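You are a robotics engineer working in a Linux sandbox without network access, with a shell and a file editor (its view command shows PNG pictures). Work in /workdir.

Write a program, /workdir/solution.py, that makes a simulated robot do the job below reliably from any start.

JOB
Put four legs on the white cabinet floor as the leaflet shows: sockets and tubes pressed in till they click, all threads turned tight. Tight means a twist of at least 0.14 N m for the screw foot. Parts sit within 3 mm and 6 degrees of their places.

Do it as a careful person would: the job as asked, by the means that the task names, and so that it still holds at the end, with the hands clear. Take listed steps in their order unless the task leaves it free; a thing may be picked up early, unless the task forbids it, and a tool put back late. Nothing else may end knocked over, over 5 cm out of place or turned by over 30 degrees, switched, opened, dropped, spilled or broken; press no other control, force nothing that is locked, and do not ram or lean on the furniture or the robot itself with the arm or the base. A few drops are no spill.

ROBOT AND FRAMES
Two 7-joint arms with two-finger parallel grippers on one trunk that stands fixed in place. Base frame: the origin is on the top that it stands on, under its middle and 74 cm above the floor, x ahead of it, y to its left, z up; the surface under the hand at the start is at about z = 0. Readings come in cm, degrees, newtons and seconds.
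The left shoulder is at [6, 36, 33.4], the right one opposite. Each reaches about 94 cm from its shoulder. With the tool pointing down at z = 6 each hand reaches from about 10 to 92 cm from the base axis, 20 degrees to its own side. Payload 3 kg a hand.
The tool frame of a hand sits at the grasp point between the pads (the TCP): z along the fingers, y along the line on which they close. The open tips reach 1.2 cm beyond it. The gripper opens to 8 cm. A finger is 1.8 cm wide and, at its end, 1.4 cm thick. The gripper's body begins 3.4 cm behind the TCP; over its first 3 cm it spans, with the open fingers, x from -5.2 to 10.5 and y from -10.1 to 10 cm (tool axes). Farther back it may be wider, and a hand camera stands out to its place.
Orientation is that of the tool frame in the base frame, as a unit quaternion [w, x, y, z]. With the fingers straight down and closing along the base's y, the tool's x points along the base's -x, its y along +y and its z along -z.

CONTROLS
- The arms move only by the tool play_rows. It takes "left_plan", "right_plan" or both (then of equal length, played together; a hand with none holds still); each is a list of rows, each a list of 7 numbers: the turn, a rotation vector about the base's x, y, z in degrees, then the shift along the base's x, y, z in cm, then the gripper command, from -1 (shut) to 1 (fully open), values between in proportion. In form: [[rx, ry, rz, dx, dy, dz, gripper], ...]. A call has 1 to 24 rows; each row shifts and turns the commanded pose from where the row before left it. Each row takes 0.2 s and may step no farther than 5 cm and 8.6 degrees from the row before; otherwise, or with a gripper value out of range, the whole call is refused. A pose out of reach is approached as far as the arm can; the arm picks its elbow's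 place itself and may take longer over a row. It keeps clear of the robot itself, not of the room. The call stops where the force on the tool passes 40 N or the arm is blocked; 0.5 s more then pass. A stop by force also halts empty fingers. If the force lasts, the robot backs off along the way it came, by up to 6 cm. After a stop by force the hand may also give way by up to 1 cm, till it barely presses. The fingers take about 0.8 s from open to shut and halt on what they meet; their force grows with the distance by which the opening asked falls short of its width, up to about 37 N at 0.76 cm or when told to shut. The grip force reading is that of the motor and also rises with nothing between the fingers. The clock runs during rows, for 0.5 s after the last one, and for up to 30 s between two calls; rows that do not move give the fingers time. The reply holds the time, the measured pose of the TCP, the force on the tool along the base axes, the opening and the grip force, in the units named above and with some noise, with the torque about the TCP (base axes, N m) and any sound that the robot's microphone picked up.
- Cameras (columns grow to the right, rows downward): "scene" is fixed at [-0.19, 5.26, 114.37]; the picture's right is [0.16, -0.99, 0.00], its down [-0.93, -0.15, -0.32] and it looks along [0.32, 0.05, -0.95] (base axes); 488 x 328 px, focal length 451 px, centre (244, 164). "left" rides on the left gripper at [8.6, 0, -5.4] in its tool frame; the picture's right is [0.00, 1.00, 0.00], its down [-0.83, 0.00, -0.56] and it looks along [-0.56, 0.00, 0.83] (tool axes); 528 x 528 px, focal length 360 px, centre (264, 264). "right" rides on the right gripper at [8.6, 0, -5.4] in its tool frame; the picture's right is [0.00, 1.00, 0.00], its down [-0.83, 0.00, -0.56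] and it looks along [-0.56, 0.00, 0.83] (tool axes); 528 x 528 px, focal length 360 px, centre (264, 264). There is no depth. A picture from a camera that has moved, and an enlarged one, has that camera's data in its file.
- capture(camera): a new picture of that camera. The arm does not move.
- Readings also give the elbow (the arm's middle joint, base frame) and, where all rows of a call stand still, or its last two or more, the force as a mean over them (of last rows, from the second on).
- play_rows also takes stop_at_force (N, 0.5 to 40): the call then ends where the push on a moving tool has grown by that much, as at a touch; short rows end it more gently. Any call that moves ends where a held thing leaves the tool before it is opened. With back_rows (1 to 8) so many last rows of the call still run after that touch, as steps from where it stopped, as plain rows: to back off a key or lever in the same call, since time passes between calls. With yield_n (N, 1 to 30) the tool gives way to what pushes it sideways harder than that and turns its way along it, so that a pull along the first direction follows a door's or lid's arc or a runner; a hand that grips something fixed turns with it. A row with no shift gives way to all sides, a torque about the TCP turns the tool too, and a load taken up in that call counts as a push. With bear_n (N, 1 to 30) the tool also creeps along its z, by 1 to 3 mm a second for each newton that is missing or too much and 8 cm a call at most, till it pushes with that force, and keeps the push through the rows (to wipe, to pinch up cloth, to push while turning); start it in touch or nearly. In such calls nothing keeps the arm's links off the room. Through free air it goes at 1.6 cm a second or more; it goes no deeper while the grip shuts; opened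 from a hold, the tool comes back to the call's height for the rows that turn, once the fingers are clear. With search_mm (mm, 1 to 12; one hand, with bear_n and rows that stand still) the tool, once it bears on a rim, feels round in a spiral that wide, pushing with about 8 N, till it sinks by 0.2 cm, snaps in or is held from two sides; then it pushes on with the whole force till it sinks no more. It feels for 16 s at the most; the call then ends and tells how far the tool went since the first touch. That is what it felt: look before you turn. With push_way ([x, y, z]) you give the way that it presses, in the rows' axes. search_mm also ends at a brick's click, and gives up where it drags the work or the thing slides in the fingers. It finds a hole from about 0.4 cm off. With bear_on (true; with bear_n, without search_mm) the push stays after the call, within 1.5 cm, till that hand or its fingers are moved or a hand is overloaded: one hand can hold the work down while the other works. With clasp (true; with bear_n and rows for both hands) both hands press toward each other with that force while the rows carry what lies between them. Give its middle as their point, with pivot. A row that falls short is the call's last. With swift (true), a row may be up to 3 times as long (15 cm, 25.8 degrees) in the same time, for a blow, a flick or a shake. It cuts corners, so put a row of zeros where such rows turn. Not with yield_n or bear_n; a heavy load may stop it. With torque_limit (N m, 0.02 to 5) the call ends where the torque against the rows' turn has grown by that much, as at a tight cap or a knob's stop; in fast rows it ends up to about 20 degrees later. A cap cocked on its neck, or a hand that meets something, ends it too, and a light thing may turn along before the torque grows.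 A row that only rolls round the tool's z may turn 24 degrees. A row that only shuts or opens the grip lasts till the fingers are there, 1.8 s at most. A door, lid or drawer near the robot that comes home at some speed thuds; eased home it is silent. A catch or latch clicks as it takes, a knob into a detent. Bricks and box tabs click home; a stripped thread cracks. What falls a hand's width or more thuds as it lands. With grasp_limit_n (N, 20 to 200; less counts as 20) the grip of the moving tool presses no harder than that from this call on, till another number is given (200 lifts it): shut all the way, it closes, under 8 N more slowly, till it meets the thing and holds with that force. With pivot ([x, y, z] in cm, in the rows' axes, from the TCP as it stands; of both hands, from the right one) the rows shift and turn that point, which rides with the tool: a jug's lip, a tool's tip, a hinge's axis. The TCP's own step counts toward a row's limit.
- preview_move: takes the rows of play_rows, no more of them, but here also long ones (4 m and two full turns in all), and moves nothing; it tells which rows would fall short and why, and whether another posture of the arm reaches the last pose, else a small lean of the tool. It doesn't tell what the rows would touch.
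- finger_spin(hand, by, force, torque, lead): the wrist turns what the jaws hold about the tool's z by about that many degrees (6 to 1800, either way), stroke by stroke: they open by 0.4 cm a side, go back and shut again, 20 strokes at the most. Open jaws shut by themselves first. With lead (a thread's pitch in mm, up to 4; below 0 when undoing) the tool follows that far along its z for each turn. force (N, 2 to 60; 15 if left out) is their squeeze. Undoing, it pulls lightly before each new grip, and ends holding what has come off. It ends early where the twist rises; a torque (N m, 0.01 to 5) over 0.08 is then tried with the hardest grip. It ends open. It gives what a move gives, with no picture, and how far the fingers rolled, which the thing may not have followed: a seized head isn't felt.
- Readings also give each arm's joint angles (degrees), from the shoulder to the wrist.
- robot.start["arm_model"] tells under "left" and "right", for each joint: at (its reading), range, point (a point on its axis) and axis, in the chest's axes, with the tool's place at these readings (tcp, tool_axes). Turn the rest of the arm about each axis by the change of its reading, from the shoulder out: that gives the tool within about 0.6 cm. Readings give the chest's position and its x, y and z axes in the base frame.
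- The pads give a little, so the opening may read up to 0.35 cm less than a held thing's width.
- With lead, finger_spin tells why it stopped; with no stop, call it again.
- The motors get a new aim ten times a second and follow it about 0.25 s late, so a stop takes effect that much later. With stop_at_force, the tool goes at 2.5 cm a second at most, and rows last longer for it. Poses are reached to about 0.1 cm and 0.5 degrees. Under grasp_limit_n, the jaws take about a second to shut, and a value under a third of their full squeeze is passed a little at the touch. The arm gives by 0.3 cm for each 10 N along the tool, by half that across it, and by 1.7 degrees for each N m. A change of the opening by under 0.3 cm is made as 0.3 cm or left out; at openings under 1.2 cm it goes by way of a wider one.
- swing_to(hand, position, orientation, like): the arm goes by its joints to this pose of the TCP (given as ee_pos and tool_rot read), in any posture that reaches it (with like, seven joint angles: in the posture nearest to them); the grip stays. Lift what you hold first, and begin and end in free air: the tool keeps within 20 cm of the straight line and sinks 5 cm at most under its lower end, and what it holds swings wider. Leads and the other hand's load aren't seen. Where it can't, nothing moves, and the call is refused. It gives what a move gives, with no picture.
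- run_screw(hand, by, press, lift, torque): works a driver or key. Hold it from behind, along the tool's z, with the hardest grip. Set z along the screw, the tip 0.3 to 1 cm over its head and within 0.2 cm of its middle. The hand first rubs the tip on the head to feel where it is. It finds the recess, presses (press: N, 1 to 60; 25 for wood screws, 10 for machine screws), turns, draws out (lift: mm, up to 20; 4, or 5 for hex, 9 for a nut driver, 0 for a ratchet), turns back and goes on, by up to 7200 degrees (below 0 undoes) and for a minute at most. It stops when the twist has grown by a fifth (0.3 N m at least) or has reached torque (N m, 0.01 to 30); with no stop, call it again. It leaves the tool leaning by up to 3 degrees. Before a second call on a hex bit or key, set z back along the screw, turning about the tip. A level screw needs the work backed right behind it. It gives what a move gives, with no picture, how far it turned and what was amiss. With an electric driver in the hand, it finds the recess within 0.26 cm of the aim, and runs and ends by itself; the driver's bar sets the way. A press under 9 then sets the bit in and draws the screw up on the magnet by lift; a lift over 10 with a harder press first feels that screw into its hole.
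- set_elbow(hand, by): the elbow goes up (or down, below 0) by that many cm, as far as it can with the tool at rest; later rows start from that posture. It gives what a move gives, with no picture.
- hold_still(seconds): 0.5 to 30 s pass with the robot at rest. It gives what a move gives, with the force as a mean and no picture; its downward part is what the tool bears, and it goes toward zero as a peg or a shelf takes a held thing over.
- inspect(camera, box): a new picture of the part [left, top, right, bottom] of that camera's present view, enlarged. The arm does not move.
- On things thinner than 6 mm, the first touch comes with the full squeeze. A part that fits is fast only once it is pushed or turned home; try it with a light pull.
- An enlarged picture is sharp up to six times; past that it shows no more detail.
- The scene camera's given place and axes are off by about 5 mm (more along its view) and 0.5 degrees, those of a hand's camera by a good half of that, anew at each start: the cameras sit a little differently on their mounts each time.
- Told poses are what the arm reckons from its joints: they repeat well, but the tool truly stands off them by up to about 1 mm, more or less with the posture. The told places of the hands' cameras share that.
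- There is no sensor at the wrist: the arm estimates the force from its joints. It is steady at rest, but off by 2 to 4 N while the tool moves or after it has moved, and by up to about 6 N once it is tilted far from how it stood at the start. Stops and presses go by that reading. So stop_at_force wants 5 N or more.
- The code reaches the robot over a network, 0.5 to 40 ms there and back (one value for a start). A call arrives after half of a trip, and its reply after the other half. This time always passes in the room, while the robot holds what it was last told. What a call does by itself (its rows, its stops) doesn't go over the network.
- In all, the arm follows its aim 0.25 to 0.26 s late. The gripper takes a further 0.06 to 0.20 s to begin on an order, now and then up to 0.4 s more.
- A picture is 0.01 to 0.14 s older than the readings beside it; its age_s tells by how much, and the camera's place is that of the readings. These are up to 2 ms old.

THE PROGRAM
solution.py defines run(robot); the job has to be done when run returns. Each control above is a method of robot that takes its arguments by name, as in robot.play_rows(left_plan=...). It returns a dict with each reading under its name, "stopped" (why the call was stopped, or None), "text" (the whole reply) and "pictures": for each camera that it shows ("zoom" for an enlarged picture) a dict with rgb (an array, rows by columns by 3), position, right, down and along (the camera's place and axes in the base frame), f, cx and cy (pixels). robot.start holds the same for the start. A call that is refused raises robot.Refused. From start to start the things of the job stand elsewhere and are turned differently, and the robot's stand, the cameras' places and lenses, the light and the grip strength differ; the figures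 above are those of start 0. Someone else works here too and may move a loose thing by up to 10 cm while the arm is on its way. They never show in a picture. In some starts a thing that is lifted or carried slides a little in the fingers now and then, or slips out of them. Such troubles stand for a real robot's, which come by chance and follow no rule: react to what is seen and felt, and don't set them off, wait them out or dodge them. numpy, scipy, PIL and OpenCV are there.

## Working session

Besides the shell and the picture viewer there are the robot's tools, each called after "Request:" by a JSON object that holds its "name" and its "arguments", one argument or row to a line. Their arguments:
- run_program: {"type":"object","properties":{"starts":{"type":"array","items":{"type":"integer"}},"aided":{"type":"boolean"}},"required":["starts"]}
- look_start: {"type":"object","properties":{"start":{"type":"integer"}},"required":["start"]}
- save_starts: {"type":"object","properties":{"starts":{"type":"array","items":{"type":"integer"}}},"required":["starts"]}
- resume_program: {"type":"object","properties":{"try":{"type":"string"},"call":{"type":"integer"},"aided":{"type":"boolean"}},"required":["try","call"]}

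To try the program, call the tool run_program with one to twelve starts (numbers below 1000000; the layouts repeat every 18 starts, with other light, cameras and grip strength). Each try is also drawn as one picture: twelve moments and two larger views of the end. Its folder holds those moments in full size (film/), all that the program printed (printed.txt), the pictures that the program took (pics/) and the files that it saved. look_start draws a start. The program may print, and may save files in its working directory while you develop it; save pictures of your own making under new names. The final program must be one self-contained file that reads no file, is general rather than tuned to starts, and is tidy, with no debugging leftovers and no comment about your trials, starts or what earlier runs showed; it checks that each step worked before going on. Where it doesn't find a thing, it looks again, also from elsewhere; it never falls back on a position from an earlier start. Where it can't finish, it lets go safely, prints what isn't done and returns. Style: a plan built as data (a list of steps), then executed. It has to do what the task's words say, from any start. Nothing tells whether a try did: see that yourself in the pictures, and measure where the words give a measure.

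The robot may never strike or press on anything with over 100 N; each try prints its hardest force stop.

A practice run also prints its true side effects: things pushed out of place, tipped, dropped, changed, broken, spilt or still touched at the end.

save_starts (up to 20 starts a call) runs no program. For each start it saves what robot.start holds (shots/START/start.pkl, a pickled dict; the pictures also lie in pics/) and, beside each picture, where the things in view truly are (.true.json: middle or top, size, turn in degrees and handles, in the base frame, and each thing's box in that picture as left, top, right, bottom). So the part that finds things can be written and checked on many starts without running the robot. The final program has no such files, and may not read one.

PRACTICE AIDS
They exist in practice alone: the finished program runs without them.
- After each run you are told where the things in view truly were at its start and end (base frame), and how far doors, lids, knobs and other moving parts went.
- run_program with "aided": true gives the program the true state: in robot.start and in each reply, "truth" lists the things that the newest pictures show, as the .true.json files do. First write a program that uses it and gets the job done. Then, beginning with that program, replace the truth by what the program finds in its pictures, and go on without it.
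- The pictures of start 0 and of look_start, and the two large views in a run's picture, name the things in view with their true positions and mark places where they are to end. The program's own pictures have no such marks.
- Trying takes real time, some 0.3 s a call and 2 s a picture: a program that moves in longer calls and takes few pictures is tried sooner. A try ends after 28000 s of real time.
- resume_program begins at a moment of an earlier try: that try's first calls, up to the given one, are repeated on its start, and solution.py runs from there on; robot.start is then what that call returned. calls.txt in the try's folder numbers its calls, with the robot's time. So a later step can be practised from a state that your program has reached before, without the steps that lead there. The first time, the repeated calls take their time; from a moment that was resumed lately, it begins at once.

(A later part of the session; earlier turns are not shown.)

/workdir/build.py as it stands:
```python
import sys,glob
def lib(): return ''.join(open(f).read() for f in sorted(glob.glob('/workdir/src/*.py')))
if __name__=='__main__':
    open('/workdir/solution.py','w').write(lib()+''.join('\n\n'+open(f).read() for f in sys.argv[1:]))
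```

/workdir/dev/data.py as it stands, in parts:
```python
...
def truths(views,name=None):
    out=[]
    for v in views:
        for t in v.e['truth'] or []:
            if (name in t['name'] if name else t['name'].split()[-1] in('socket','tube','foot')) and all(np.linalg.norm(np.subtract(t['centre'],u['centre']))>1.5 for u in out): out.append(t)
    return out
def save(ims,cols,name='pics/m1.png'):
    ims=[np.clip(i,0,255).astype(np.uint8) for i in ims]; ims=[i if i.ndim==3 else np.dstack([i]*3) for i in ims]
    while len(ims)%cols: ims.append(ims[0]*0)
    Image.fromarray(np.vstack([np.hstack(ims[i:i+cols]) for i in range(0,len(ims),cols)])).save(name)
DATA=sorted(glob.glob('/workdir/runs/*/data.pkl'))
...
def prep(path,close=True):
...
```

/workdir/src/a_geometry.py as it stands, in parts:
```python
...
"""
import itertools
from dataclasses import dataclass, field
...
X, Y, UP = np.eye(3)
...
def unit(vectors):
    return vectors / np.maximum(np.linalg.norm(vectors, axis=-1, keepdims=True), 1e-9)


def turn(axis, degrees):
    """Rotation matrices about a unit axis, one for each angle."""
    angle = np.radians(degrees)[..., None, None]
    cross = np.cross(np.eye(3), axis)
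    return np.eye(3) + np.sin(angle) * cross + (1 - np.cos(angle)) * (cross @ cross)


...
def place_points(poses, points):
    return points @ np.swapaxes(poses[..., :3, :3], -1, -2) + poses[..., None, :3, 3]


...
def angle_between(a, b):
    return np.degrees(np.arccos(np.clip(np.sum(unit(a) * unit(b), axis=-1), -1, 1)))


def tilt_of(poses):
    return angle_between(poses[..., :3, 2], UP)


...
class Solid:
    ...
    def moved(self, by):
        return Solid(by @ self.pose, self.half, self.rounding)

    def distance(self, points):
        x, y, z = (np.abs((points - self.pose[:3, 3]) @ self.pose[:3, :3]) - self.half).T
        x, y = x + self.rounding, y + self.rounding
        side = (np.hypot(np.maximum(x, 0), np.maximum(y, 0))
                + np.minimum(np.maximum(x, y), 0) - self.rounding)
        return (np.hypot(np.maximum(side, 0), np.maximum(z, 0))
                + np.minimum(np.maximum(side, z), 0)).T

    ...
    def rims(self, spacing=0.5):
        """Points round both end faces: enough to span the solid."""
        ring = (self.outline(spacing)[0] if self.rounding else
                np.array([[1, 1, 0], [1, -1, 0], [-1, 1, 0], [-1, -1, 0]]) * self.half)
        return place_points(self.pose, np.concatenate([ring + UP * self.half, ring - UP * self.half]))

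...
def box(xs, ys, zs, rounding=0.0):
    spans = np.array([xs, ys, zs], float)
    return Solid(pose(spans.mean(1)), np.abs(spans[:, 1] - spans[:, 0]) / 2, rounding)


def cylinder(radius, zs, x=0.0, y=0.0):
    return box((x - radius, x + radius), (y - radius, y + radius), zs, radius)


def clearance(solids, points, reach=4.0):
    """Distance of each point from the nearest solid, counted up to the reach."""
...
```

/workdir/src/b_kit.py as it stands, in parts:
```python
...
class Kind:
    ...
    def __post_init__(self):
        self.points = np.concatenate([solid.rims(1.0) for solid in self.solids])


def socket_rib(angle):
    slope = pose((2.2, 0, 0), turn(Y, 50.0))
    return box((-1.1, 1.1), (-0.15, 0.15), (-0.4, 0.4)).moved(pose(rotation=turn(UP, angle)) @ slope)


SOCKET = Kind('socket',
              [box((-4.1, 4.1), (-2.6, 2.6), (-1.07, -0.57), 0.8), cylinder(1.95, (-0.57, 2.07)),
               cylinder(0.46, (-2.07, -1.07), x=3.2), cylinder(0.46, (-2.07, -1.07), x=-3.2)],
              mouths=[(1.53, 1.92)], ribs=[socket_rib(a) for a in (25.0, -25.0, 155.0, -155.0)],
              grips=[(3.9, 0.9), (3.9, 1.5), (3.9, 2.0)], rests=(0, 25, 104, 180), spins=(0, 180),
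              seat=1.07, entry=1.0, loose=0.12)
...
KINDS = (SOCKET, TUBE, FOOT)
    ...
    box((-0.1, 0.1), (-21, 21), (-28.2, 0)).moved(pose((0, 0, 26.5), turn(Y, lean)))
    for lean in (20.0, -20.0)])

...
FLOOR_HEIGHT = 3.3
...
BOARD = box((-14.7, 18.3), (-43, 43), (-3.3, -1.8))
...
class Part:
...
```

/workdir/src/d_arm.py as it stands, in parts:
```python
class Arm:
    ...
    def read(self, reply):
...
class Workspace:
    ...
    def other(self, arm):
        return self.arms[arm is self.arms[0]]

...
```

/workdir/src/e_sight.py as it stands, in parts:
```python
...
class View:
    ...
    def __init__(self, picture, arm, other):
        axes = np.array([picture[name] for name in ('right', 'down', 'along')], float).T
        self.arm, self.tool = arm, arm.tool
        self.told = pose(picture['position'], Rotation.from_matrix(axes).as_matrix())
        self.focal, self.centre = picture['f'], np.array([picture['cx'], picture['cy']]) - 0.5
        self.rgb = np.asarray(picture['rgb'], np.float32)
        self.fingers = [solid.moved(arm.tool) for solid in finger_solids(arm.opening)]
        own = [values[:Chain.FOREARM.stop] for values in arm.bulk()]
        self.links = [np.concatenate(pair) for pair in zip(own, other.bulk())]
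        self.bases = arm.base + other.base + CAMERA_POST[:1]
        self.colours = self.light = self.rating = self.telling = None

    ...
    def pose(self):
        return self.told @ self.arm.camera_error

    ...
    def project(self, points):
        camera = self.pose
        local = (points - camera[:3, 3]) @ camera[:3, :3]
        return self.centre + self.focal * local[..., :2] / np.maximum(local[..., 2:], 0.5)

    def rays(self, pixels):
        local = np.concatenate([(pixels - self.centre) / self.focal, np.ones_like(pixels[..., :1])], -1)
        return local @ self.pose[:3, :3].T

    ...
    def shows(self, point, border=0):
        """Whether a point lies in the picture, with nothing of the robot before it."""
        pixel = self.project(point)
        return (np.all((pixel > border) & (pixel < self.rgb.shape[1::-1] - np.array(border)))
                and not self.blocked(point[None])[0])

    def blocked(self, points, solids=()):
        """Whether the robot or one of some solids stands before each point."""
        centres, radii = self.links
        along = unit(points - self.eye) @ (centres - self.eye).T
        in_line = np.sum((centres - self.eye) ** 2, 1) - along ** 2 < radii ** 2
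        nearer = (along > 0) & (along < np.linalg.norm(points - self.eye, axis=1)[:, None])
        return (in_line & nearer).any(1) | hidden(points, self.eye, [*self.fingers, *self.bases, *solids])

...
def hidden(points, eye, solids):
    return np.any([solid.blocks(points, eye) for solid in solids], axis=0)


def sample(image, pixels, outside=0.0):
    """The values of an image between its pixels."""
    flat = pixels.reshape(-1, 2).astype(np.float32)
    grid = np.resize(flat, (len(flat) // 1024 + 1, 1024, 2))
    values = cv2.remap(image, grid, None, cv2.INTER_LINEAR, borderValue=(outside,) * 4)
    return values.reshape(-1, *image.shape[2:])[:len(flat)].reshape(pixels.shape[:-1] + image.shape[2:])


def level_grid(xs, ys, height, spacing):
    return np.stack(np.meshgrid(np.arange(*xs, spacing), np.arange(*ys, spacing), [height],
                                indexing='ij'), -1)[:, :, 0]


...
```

View /workdir/pics/m1.png

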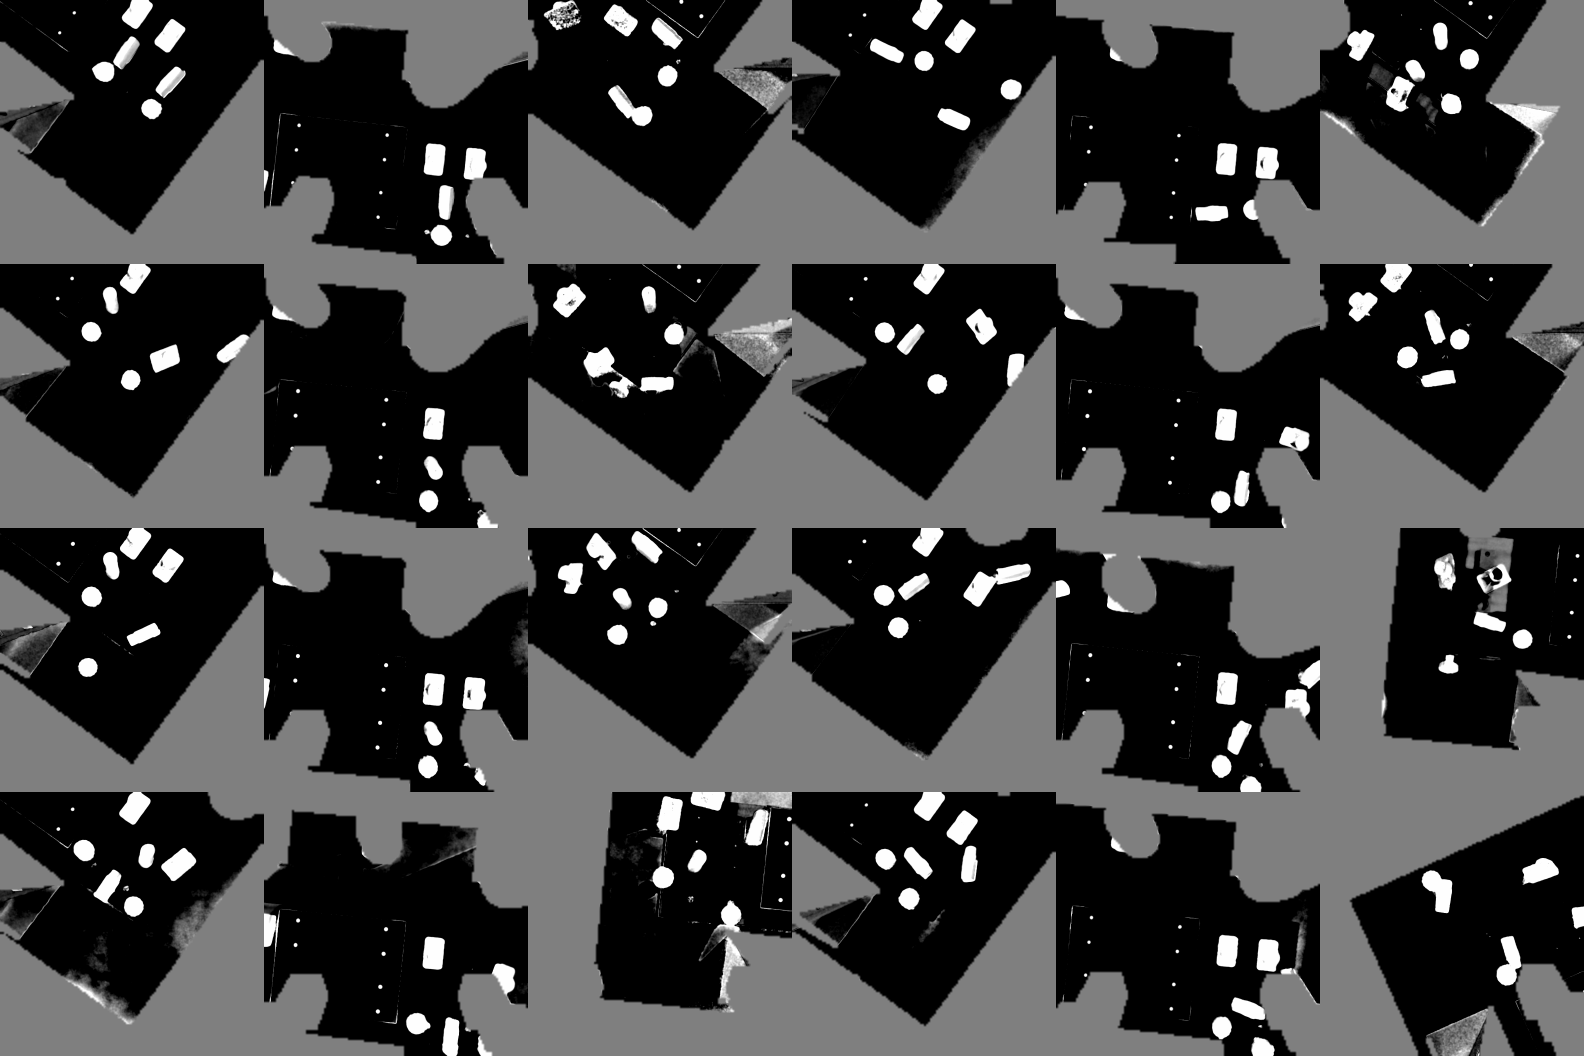

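```bash
cd /workdir && python - <<'EOF'
s=open('src/b_kit.py').read()
s=s.replace('''    for lean in (20.0, -20.0)])''','''    for lean in (20.0, -20.0)] + [box((-9.7, 9.7), (-21, 21), (-0.1, 0.2))])''')
s=s.replace('''        self.points = np.concatenate([solid.rims(1.0) for solid in self.solids])
''','''        self.points = np.concatenate([solid.rims(1.0) for solid in self.solids])
        self.edges = [edges_of(solid) for solid in self.solids]
        self.edges += [edges_of(cylinder(radius, (z - 0.01, z)))[:, -1:] for radius, z in self.mouths]


def edges_of(solid, spacing=0.3):
    """Rings round a solid from end to end, as points and the normals of its side there."""
    ring, normals = solid.outline(spacing)
    heights = np.linspace(-1, 1, int(2 * solid.half[2] / spacing) + 2) * solid.half[2]
    order = np.argsort(np.arctan2(ring[:, 1], ring[:, 0]))
    points = ring[order] + heights[:, None, None] * UP + solid.pose[:3, 3]
    return np.stack(np.broadcast_arrays(points, normals[order]))
''')
open('src/b_kit.py','w').write(s)
s=open('src/e_sight.py').read()
s=s.replace("CAMERA_POST[:1]","CAMERA_POST[:2]")
open('src/e_sight.py','w').write(s)
EOF
cat > src/f_parts.py <<'EOF'


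# --------------------------------------------------------------------------------------------
# Finding the parts
# --------------------------------------------------------------------------------------------

VOXEL = 0.5
LOOSE_DOUBT = np.array([1.0, 1.0, 1.0, 0.25, 0.25, 0.25])   # cm and radians
GOOD_FIT = 0.5


def visible_edges(kind, eye):
    """Points on the edges that an eye can see, each with its edge's direction and its outside."""
    found = []
    for points, normals in kind.edges:
        facing = np.sum((eye - points) * normals, axis=2)
        for level, way in ((-1, 1), (0, -1))[:len(points)]:
            end_on = way * (eye[2] - points[level, 0, 2]) > 0
            seen = end_on | (facing[level] > 0) & (len(points) > 1)
            ring, out = points[level, seen], normals[level, seen]
            found.append((ring, np.cross(UP, out), out + way * UP))
        for first in np.flatnonzero(facing[0] * np.roll(facing[0], -1) < 0) if len(points) > 2 else ():
            pair = [first, (first + 1) % facing.shape[1]]
            shares = np.abs(facing[0, pair[::-1]]) / np.abs(facing[0, pair]).sum()
            line, out = shares @ points[1:-1, pair], shares @ normals[1:-1, pair]
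            found.append((line, np.tile(UP, (len(line), 1)), out))
    points, along, outside = (np.concatenate(column) for column in zip(*found))
    seen = ~hidden(points, eye, kind.solids + kind.ribs)
    return points[seen], along[seen], outside[seen]


class Outline:
    """The edges of a part as one view should show them."""

    def __init__(self, part, view, occluders):
        self.view = view
        eye = (view.eye - part.middle) @ part.pose[:3, :3]
        points, along, outside = visible_edges(part.kind, eye)
        across = unit(np.cross(along, points - eye))
        across *= np.sign(np.sum(across * outside, 1, keepdims=True))
        placed = place_points(part.pose, points)
        pixels = view.project(placed)
        seen = (np.all((pixels > 3) & (pixels < np.array(view.rgb.shape[1::-1]) - 4), axis=1)
                & ~view.blocked(placed, occluders))
        self.points, self.across = points[seen], across[seen]
        beyond = eye + 2 * (self.points + 0.15 * self.across - eye)
        self.outer = ~hidden(beyond, eye, part.kind.solids)
        self.scale = view.focal / np.linalg.norm(eye)       # pixels to a cm

    def match(self, where, reach):
        """Seek each edge across its direction.

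        The answer holds the normal of the plane through the eye and the edge that was found,
        how plain that edge is, how far off it lies, and whether it parts a part from ground.
        """
        view, points = self.view, place_points(where, self.points)
        across = self.across @ where[:3, :3].T
        pixels = view.project(points)
        ways = unit(view.project(points + 0.05 * across) - pixels)
        pixel = max(1.0, self.scale / 25)
        count = int(np.ceil(2 * max(reach * self.scale / pixel, 1.5))) + 1
        offsets = pixel / 2 * np.arange(-count - 3, count + 4)
        lines = pixels[:, None] + offsets[:, None] * ways[:, None]
        colours, rating = sample(view.colours, lines), sample(view.rating, lines)
        contrast = (np.linalg.norm(colours[:, 4:-2] - colours[:, 2:-4], axis=2)
                    / np.sqrt(colours[:, 3:-3].mean(2) + 0.03))
        parting = np.clip((rating[:, :-6] - rating[:, 6:]) / 2, 0, 1) * self.outer[:, None]
        strength = (np.minimum(contrast, 0.3) + 0.3 * contrast) * (0.3 + parting) + 0.08 * parting
        offsets = offsets[3:-3]
        peaks = (strength[:, 1:-1] >= strength[:, :-2]) & (strength[:, 1:-1] > strength[:, 2:])
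        liked = peaks * strength[:, 1:-1] * np.exp(-(offsets[1:-1] / offsets[-1]) ** 2)
        best, rows = np.argmax(liked, axis=1) + 1, np.arange(len(points))
        before, top, after = (strength[rows, best + step] for step in (-1, 0, 1))
        found = offsets[best] + pixel / 4 * np.clip((after - before) / (2 * top - before - after + 1e-6), -1, 1)
        edge = pixels + found[:, None] * ways
        planes = unit(np.cross(view.rays(edge), view.rays(edge + ways[:, ::-1] * [1, -1])))
        plain = np.clip(top / 0.1 - 0.15, 0, 1) * peaks[rows, best - 1] * np.where(self.outer, 1, 0.5)
        return planes, plain, found / self.scale, parting[rows, best]


def fit(part, views, occluders, doubt=LOOSE_DOUBT, axes=np.eye(3), reaches=(0.8, 0.4, 0.2)):
    """The pose that lays a part's edges on those in the views, and how well it does (0 to 1).

    The doubt tells how far the present pose may be off, along and about the given axes.
    """
    fitted, change = Part(part.kind, part.pose), np.zeros(6)
    occluders = [solid for solid in occluders if solid.distance(part.middle) < 14]
    for reach in reaches:
        outlines = [Outline(fitted, view, occluders) for view in views]
        outlines = [outline for outline in outlines if len(outline.points) > 10]
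        if not outlines:
            return part.pose, 0.0
        for _ in range(3):
            rows, gaps = [np.diag(1 / doubt)], [change / doubt]
            for outline in outlines:
                planes, plain, off, _ = outline.match(fitted.pose, reach)
                points = place_points(fitted.pose, outline.points)
                noise = np.hypot(1 / outline.scale, 0.04)
                weights = np.sqrt(plain / 4 / (1 + (off / max(noise, reach / 3)) ** 2)) / noise
                levers = np.cross(points - fitted.middle, planes)
                rows.append(weights[:, None] * np.concatenate([planes @ axes, levers @ axes], 1))
                gaps.append(weights * np.sum(planes * (points - outline.view.eye), 1))
            step = -np.linalg.lstsq(np.concatenate(rows), np.concatenate(gaps))[0]
            change += step
            turned = Rotation.from_rotvec(axes @ step[3:]).as_matrix() @ fitted.pose[:3, :3]
            fitted.pose = pose(fitted.middle + axes @ step[:3], turned)
    return fitted.pose, agreement(fitted.pose, outlines)


def agreement(where, outlines):
    """The share of a part's outer edge that the views bear out."""
    support = total = 0
    for outline in outlines:
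        _, plain, off, parting = outline.match(where, 0.2)
        pixels = outline.view.project(place_points(where, outline.points))
        telling = sample(outline.view.telling, pixels)
        close = np.exp(-(off / np.hypot(1.3 / outline.scale, 0.08)) ** 2)
        weights = outline.outer * (0.3 + 0.7 * telling) * outline.scale
        support += np.sum(weights * close * plain * (1 - 0.6 * telling * (1 - parting)))
        total += weights.sum()
    return support / (total + 100)


def resting_rotations(kind):
    """The ways in which a part may be turned as it lies on the bench, flat or propped up."""
    yaws = np.arange(0.0, 360, 15)
    found = []
    for tilt in kind.rests:
        round_about_z = len(kind.spins) > 2
        if tilt % 180 == 0:
            found.append(turn(UP, yaws[:1 if round_about_z else 12]) @ turn(X, float(tilt)))
        else:
            found.append(turn(UP, yaws) @ turn(X, float(tilt)))
            if tilt < 30:
                found += [turn(UP, yaws) @ turn(X, float(tilt)) @ turn(UP, spin) for spin in (60.0, 120.0)]
    return np.concatenate(found)


def footprint(kind, rotation):
    """Voxels that a part fills and voxels beside it that it leaves free, with their weights."""
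    solids = [solid.moved(pose(rotation=rotation)) for solid in kind.solids]
    lowest = (kind.points @ rotation[2]).min()
    steps = np.array(list(itertools.product(range(-11, 12), range(-11, 12), range(1, 17))))
    gaps = clearance(solids, steps * VOXEL + lowest * UP, reach=2).reshape(23, 23, 16)
    nearest, level = gaps.min(2).ravel(), gaps.argmin(2).ravel()
    columns = steps.reshape(-1, 16, 3)[np.arange(len(level)), level]
    filled = steps[np.abs(gaps.ravel() + 0.1) < 0.22]
    free = columns[np.abs(nearest - 0.75) < 0.25]
    filled, free = (rows[np.linspace(0, len(rows) - 1, 48).astype(int)] for rows in (filled, free))
    return np.concatenate([filled, free]), np.repeat([1 / 80, -1 / 120], 48), lowest


@functools.cache
def footprints(kind):
    return [(rotation, *footprint(kind, rotation)) for rotation in resting_rotations(kind)]


def carve(views, grid):
    """How surely each voxel is filled (-1 to 1): what two views look past is empty."""
    lowest = np.ones((2,) + grid.shape[:-1], np.float32)
    count = np.zeros(grid.shape[:-1], np.float32)
    for view in views:
        pixels = view.project(grid)
        telling = sample(view.telling, pixels)
        rating = sample(view.rating, pixels) + 1 - telling
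        lowest = np.minimum(lowest, [rating, np.maximum(rating, lowest[0])])
        count += telling
    surely = np.where(count > 2.5, lowest.mean(0), lowest[0])
    return np.minimum(surely, np.clip(count - 0.9, -0.3, 1))


def guesses(views, kinds, xs, ys):
    """Rough poses of parts that would fill what the views leave uncarved, the likeliest first."""
    rim = 11 * VOXEL
    plan = level_grid(xs + np.array([-rim, rim]), ys + np.array([-rim, rim]), 0, VOXEL).astype(np.float32)
    grid = plan[:, :, None] + (np.arange(24)[:, None] * VOXEL * UP).astype(np.float32)
    filled = carve(views, grid)
    solid_enough = cv2.blur(filled, (3, 3))[..., 2:14].max(2) > 0.3
    seeds = np.argwhere(solid_enough[11:-11, 11:-11]) + 11
    levels = np.round(np.array([0, FLOOR_HEIGHT + BOARD.high[2], FLOOR_HEIGHT]) / VOXEL).astype(int)
    seeds = np.array([(*seed, level) for seed in seeds for level in levels], int).reshape(-1, 3)
    strides = np.array(filled.strides) // filled.itemsize
    found = []
    for kind in kinds if len(seeds) else ():
        shapes = footprints(kind)
        scores = np.array([filled.ravel()[(seeds @ strides)[:, None] + voxels @ strides] @ weights
                           for _, voxels, weights, _ in shapes])
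        rotations, places = np.array([shape[0] for shape in shapes]), grid[tuple(seeds.T)]
        while scores.max() > 0.35:
            shape, seed = np.unravel_index(np.argmax(scores), scores.shape)
            near = np.linalg.norm(places - places[seed], axis=1) < 3.5
            score = scores[shape, seed]
            for _ in range(4):
                shape, seed = np.unravel_index(np.argmax(scores * near), scores.shape)
                if scores[shape, seed] > score - 0.25:
                    where = pose(places[seed] - shapes[shape][3] * UP, rotations[shape])
                    found.append((scores[shape, seed], Part(kind, where)))
                scores[np.ix_(alike(kind, rotations, rotations[shape]), near)] = 0
            scores[:, near] = 0
    return [part for _, part in sorted(found, key=lambda entry: -entry[0])]


def alike(kind, rotations, other):
    """Whether a part looks much the same when turned in these ways as in another."""
    long_side = angle_between(rotations[..., 0], other[:, 0])
    return ((angle_between(rotations[..., 2], other[:, 2]) < 33)
            & ((len(kind.spins) > 2) | (np.minimum(long_side, 180 - long_side) < 33)))


def overlap(part, other):
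    if np.linalg.norm(part.middle - other.middle) > 10:
        return False
    cores = [place_points(one.pose, one.kind.points * 0.6) for one in (part, other)]
    return min(clearance(other.solids(), cores[0]).min(), clearance(part.solids(), cores[1]).min()) < 0


def find_parts(views, kinds, xs, ys, furniture, known=()):
    """The parts that the views show within a rectangle, apart from some that are known."""
    occluders = furniture + [solid for part in known for solid in part.solids()]
    rated = []
    for guess in guesses(views, kinds, xs, ys):
        showing = [view for view in views if view.shows(guess.middle)]
        showing.sort(key=lambda view: np.linalg.norm(view.eye - guess.middle))
        guess.pose, quality = fit(guess, showing[:4], occluders)
        rated.append((quality, guess))
    found = []
    for quality, part in sorted(rated, key=lambda entry: -entry[0]):
        part.quality = quality
        if quality > 0.2 and not any(overlap(part, other) for other in [*found, *known]):
            found.append(part)
    find_parts.rated = rated
    return found
EOF
sed -i 's/^import itertools$/import functools\nimport itertools/' src/a_geometry.py
cat >> dev/data.py <<'EOF'
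def terr(p,ts):
    t=min(ts,key=lambda t:np.linalg.norm(p.middle-t['centre']))
    return t,p.middle-t['centre'],tilt_of(p.pose)-t['tilt']
def draw(v,p,occ=(),size=None,z=3):
    c=v.project(p.middle); h=size or int(6.5*v.focal/np.linalg.norm(v.eye-p.middle)); z=330/(2*h)
    M=np.array([[z,0,165-z*c[0]],[0,z,165-z*c[1]]]); im=cv2.warpAffine(255*np.clip(v.rgb/255,0,1)**0.6,M,(330,330),flags=cv2.INTER_CUBIC)
    o=Outline(p,v,list(occ))
    if len(o.points):
        px=v.project(place_points(p.pose,o.points))*z+M[:,2]
        for q,out in zip(px,o.outer): cv2.circle(im,tuple(np.round(q*8).astype(int)),8,(255,0,0) if out else (0,255,255),-1,shift=3)
    return im
EOF
cat > t.py <<'EOF'
import build; exec(build.lib()); exec(open('dev/data.py').read())
ims=[]
for path in DATA[:2]:
    w,views=prep(path,False); ts=truths(views); sv=[v for v in views if v.tag!='close']
    t0=time.time(); [footprints(k) for k in KINDS]; t1=time.time()
    g=guesses(sv,KINDS,np.array([w.bench.low[0],w.bench.high[0]]),np.array([w.bench.low[1],w.bench.high[1]])); t2=time.time()
    ps=find_parts(sv,KINDS,np.array([w.bench.low[0],w.bench.high[0]]),np.array([w.bench.low[1],w.bench.high[1]]),w.furniture)
    print(path[-18:],len(ps),len(g),t1-t0,t2-t1,time.time()-t2)
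    for p in ps:
        t,d,a=terr(p,ts); 
        riv=max([q for q,o in find_parts.rated if np.linalg.norm(o.middle-p.middle)<3 and (o.kind is not p.kind or not alike(p.kind,o.pose[:3,:3],p.pose[:3,:3]))]+[0])
        print('  ',p.kind.name,t['name'],p.middle,d,round(a,1),t['tilt'],'q %.2f riv %.2f'%(p.quality,riv))
        v=min([v for v in sv if v.shows(p.middle)],key=lambda v:np.linalg.norm(v.eye-p.middle)); ims.append(draw(v,p,w.furniture))
save(ims[:24],6)
EOF
python t.py
```

```text
0_start12/data.pkl 13 249 0.9488861560821533 1.2673869132995605 22.28498888015747
   socket leg socket [ 27.94 -12.48   2.22] [-0.06  0.02 -1.58] 176.9 0 q 0.75 riv 0.74
   socket leg socket [27.95 36.49  2.35] [-0.05 -0.01 -1.45] 176.7 0 q 0.68 riv 0.63
   socket leg socket [27.95 46.74  3.79] [-0.05 -0.26 -0.01] 8.7 0 q 0.65 riv 0.46
   socket leg socket [ 14.31 -19.77   2.42] [-0.09  0.03  0.02] 0.8 104 q 0.58 riv 0.30
   foot screw foot [46.6  54.22  3.66] [-0.    0.12 -0.14] 2.2 0 q 0.54 riv 0.54
   tube leg tube [39.87 -8.49  3.33] [-0.13  0.01  0.13] -1.0 90 q 0.53 riv 0.44
   foot screw foot [ 46.47 -17.86   6.6 ] [-0.23  0.04  2.8 ] 170.2 0 q 0.51 riv 0.35
   tube leg tube [ 40.69 -29.44   3.3 ] [-0.21 -0.04  0.1 ] 2.0 90 q 0.48 riv 0.46
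   foot screw foot [46.06 39.35  6.54] [-0.04 -0.25  2.74] 176.7 0 q 0.46 riv 0.37
   tube leg tube [38.6  40.49  3.23] [ 0.1  -0.11  0.03] 2.0 90 q 0.46 riv 0.34
   foot screw foot [ 47.85 -30.18   4.75] [ 0.35 -0.88  0.95] 51.0 0 q 0.45 riv 0.36
   tube leg tube [38.01 54.1   3.3 ] [0.01 0.2  0.1 ] 1.8 90 q 0.44 riv 0.43
   foot leg socket [ 28.98 -11.64   5.08] [0.98 0.86 1.28] 58.4 0 q 0.23 riv 0.74
0_start13/data.pkl 13 249 1.5497207641601562e-05 1.200984239578247 21.134680032730103
   socket leg socket [ 20.59 -35.11   3.54] [-0.11  0.09  0.04] -0.6 25 q 0.77 riv 0.46
   tube leg tube [ 37.94 -22.36   5.51] [-0.06  0.14 -0.09] 0.6 0 q 0.74 riv 0.65
   tube leg tube [ 37.93 -32.81   5.56] [-0.07  0.19 -0.04] 0.7 0 q 0.73 riv 0.65
   socket leg socket [27.88 26.6   2.24] [-0.12  0.1  -1.56] 179.4 0 q 0.73 riv 0.72
   socket leg socket [27.85 36.96  3.7 ] [-0.15 -0.04 -0.1 ] 8.3 0 q 0.71 riv 0.70
   socket leg socket [ 36.32 -39.83   2.95] [-0.08  0.17  0.15] -2.3 14 q 0.68 riv 0.66
   foot screw foot [30.56 56.4   2.35] [-0.14  0.2   0.05] -1.2 180 q 0.64 riv 0.55
   foot screw foot [ 49.74 -34.09   3.61] [-0.06  0.21 -0.19] 3.7 0 q 0.63 riv 0.42
   tube leg tube [42.13 24.16  3.4 ] [-0.17  0.16  0.2 ] 0.2 90 q 0.59 riv 0.56
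   foot screw foot [ 46.86 -22.09   3.47] [ 0.16  0.41 -0.33] 10.0 0 q 0.54 riv 0.37
   foot screw foot [39.33 33.58  6.07] [-0.17 -0.02  2.27] 175.8 0 q 0.45 riv 0.31
   tube leg tube [46.32 48.14  2.53] [-0.18  0.24  0.13] -0.9 101 q 0.41 riv 0.37
   tube leg socket [27.69 26.52  6.23] [-0.31  0.02  2.43] 96.3 0 q 0.22 riv 0.72
```

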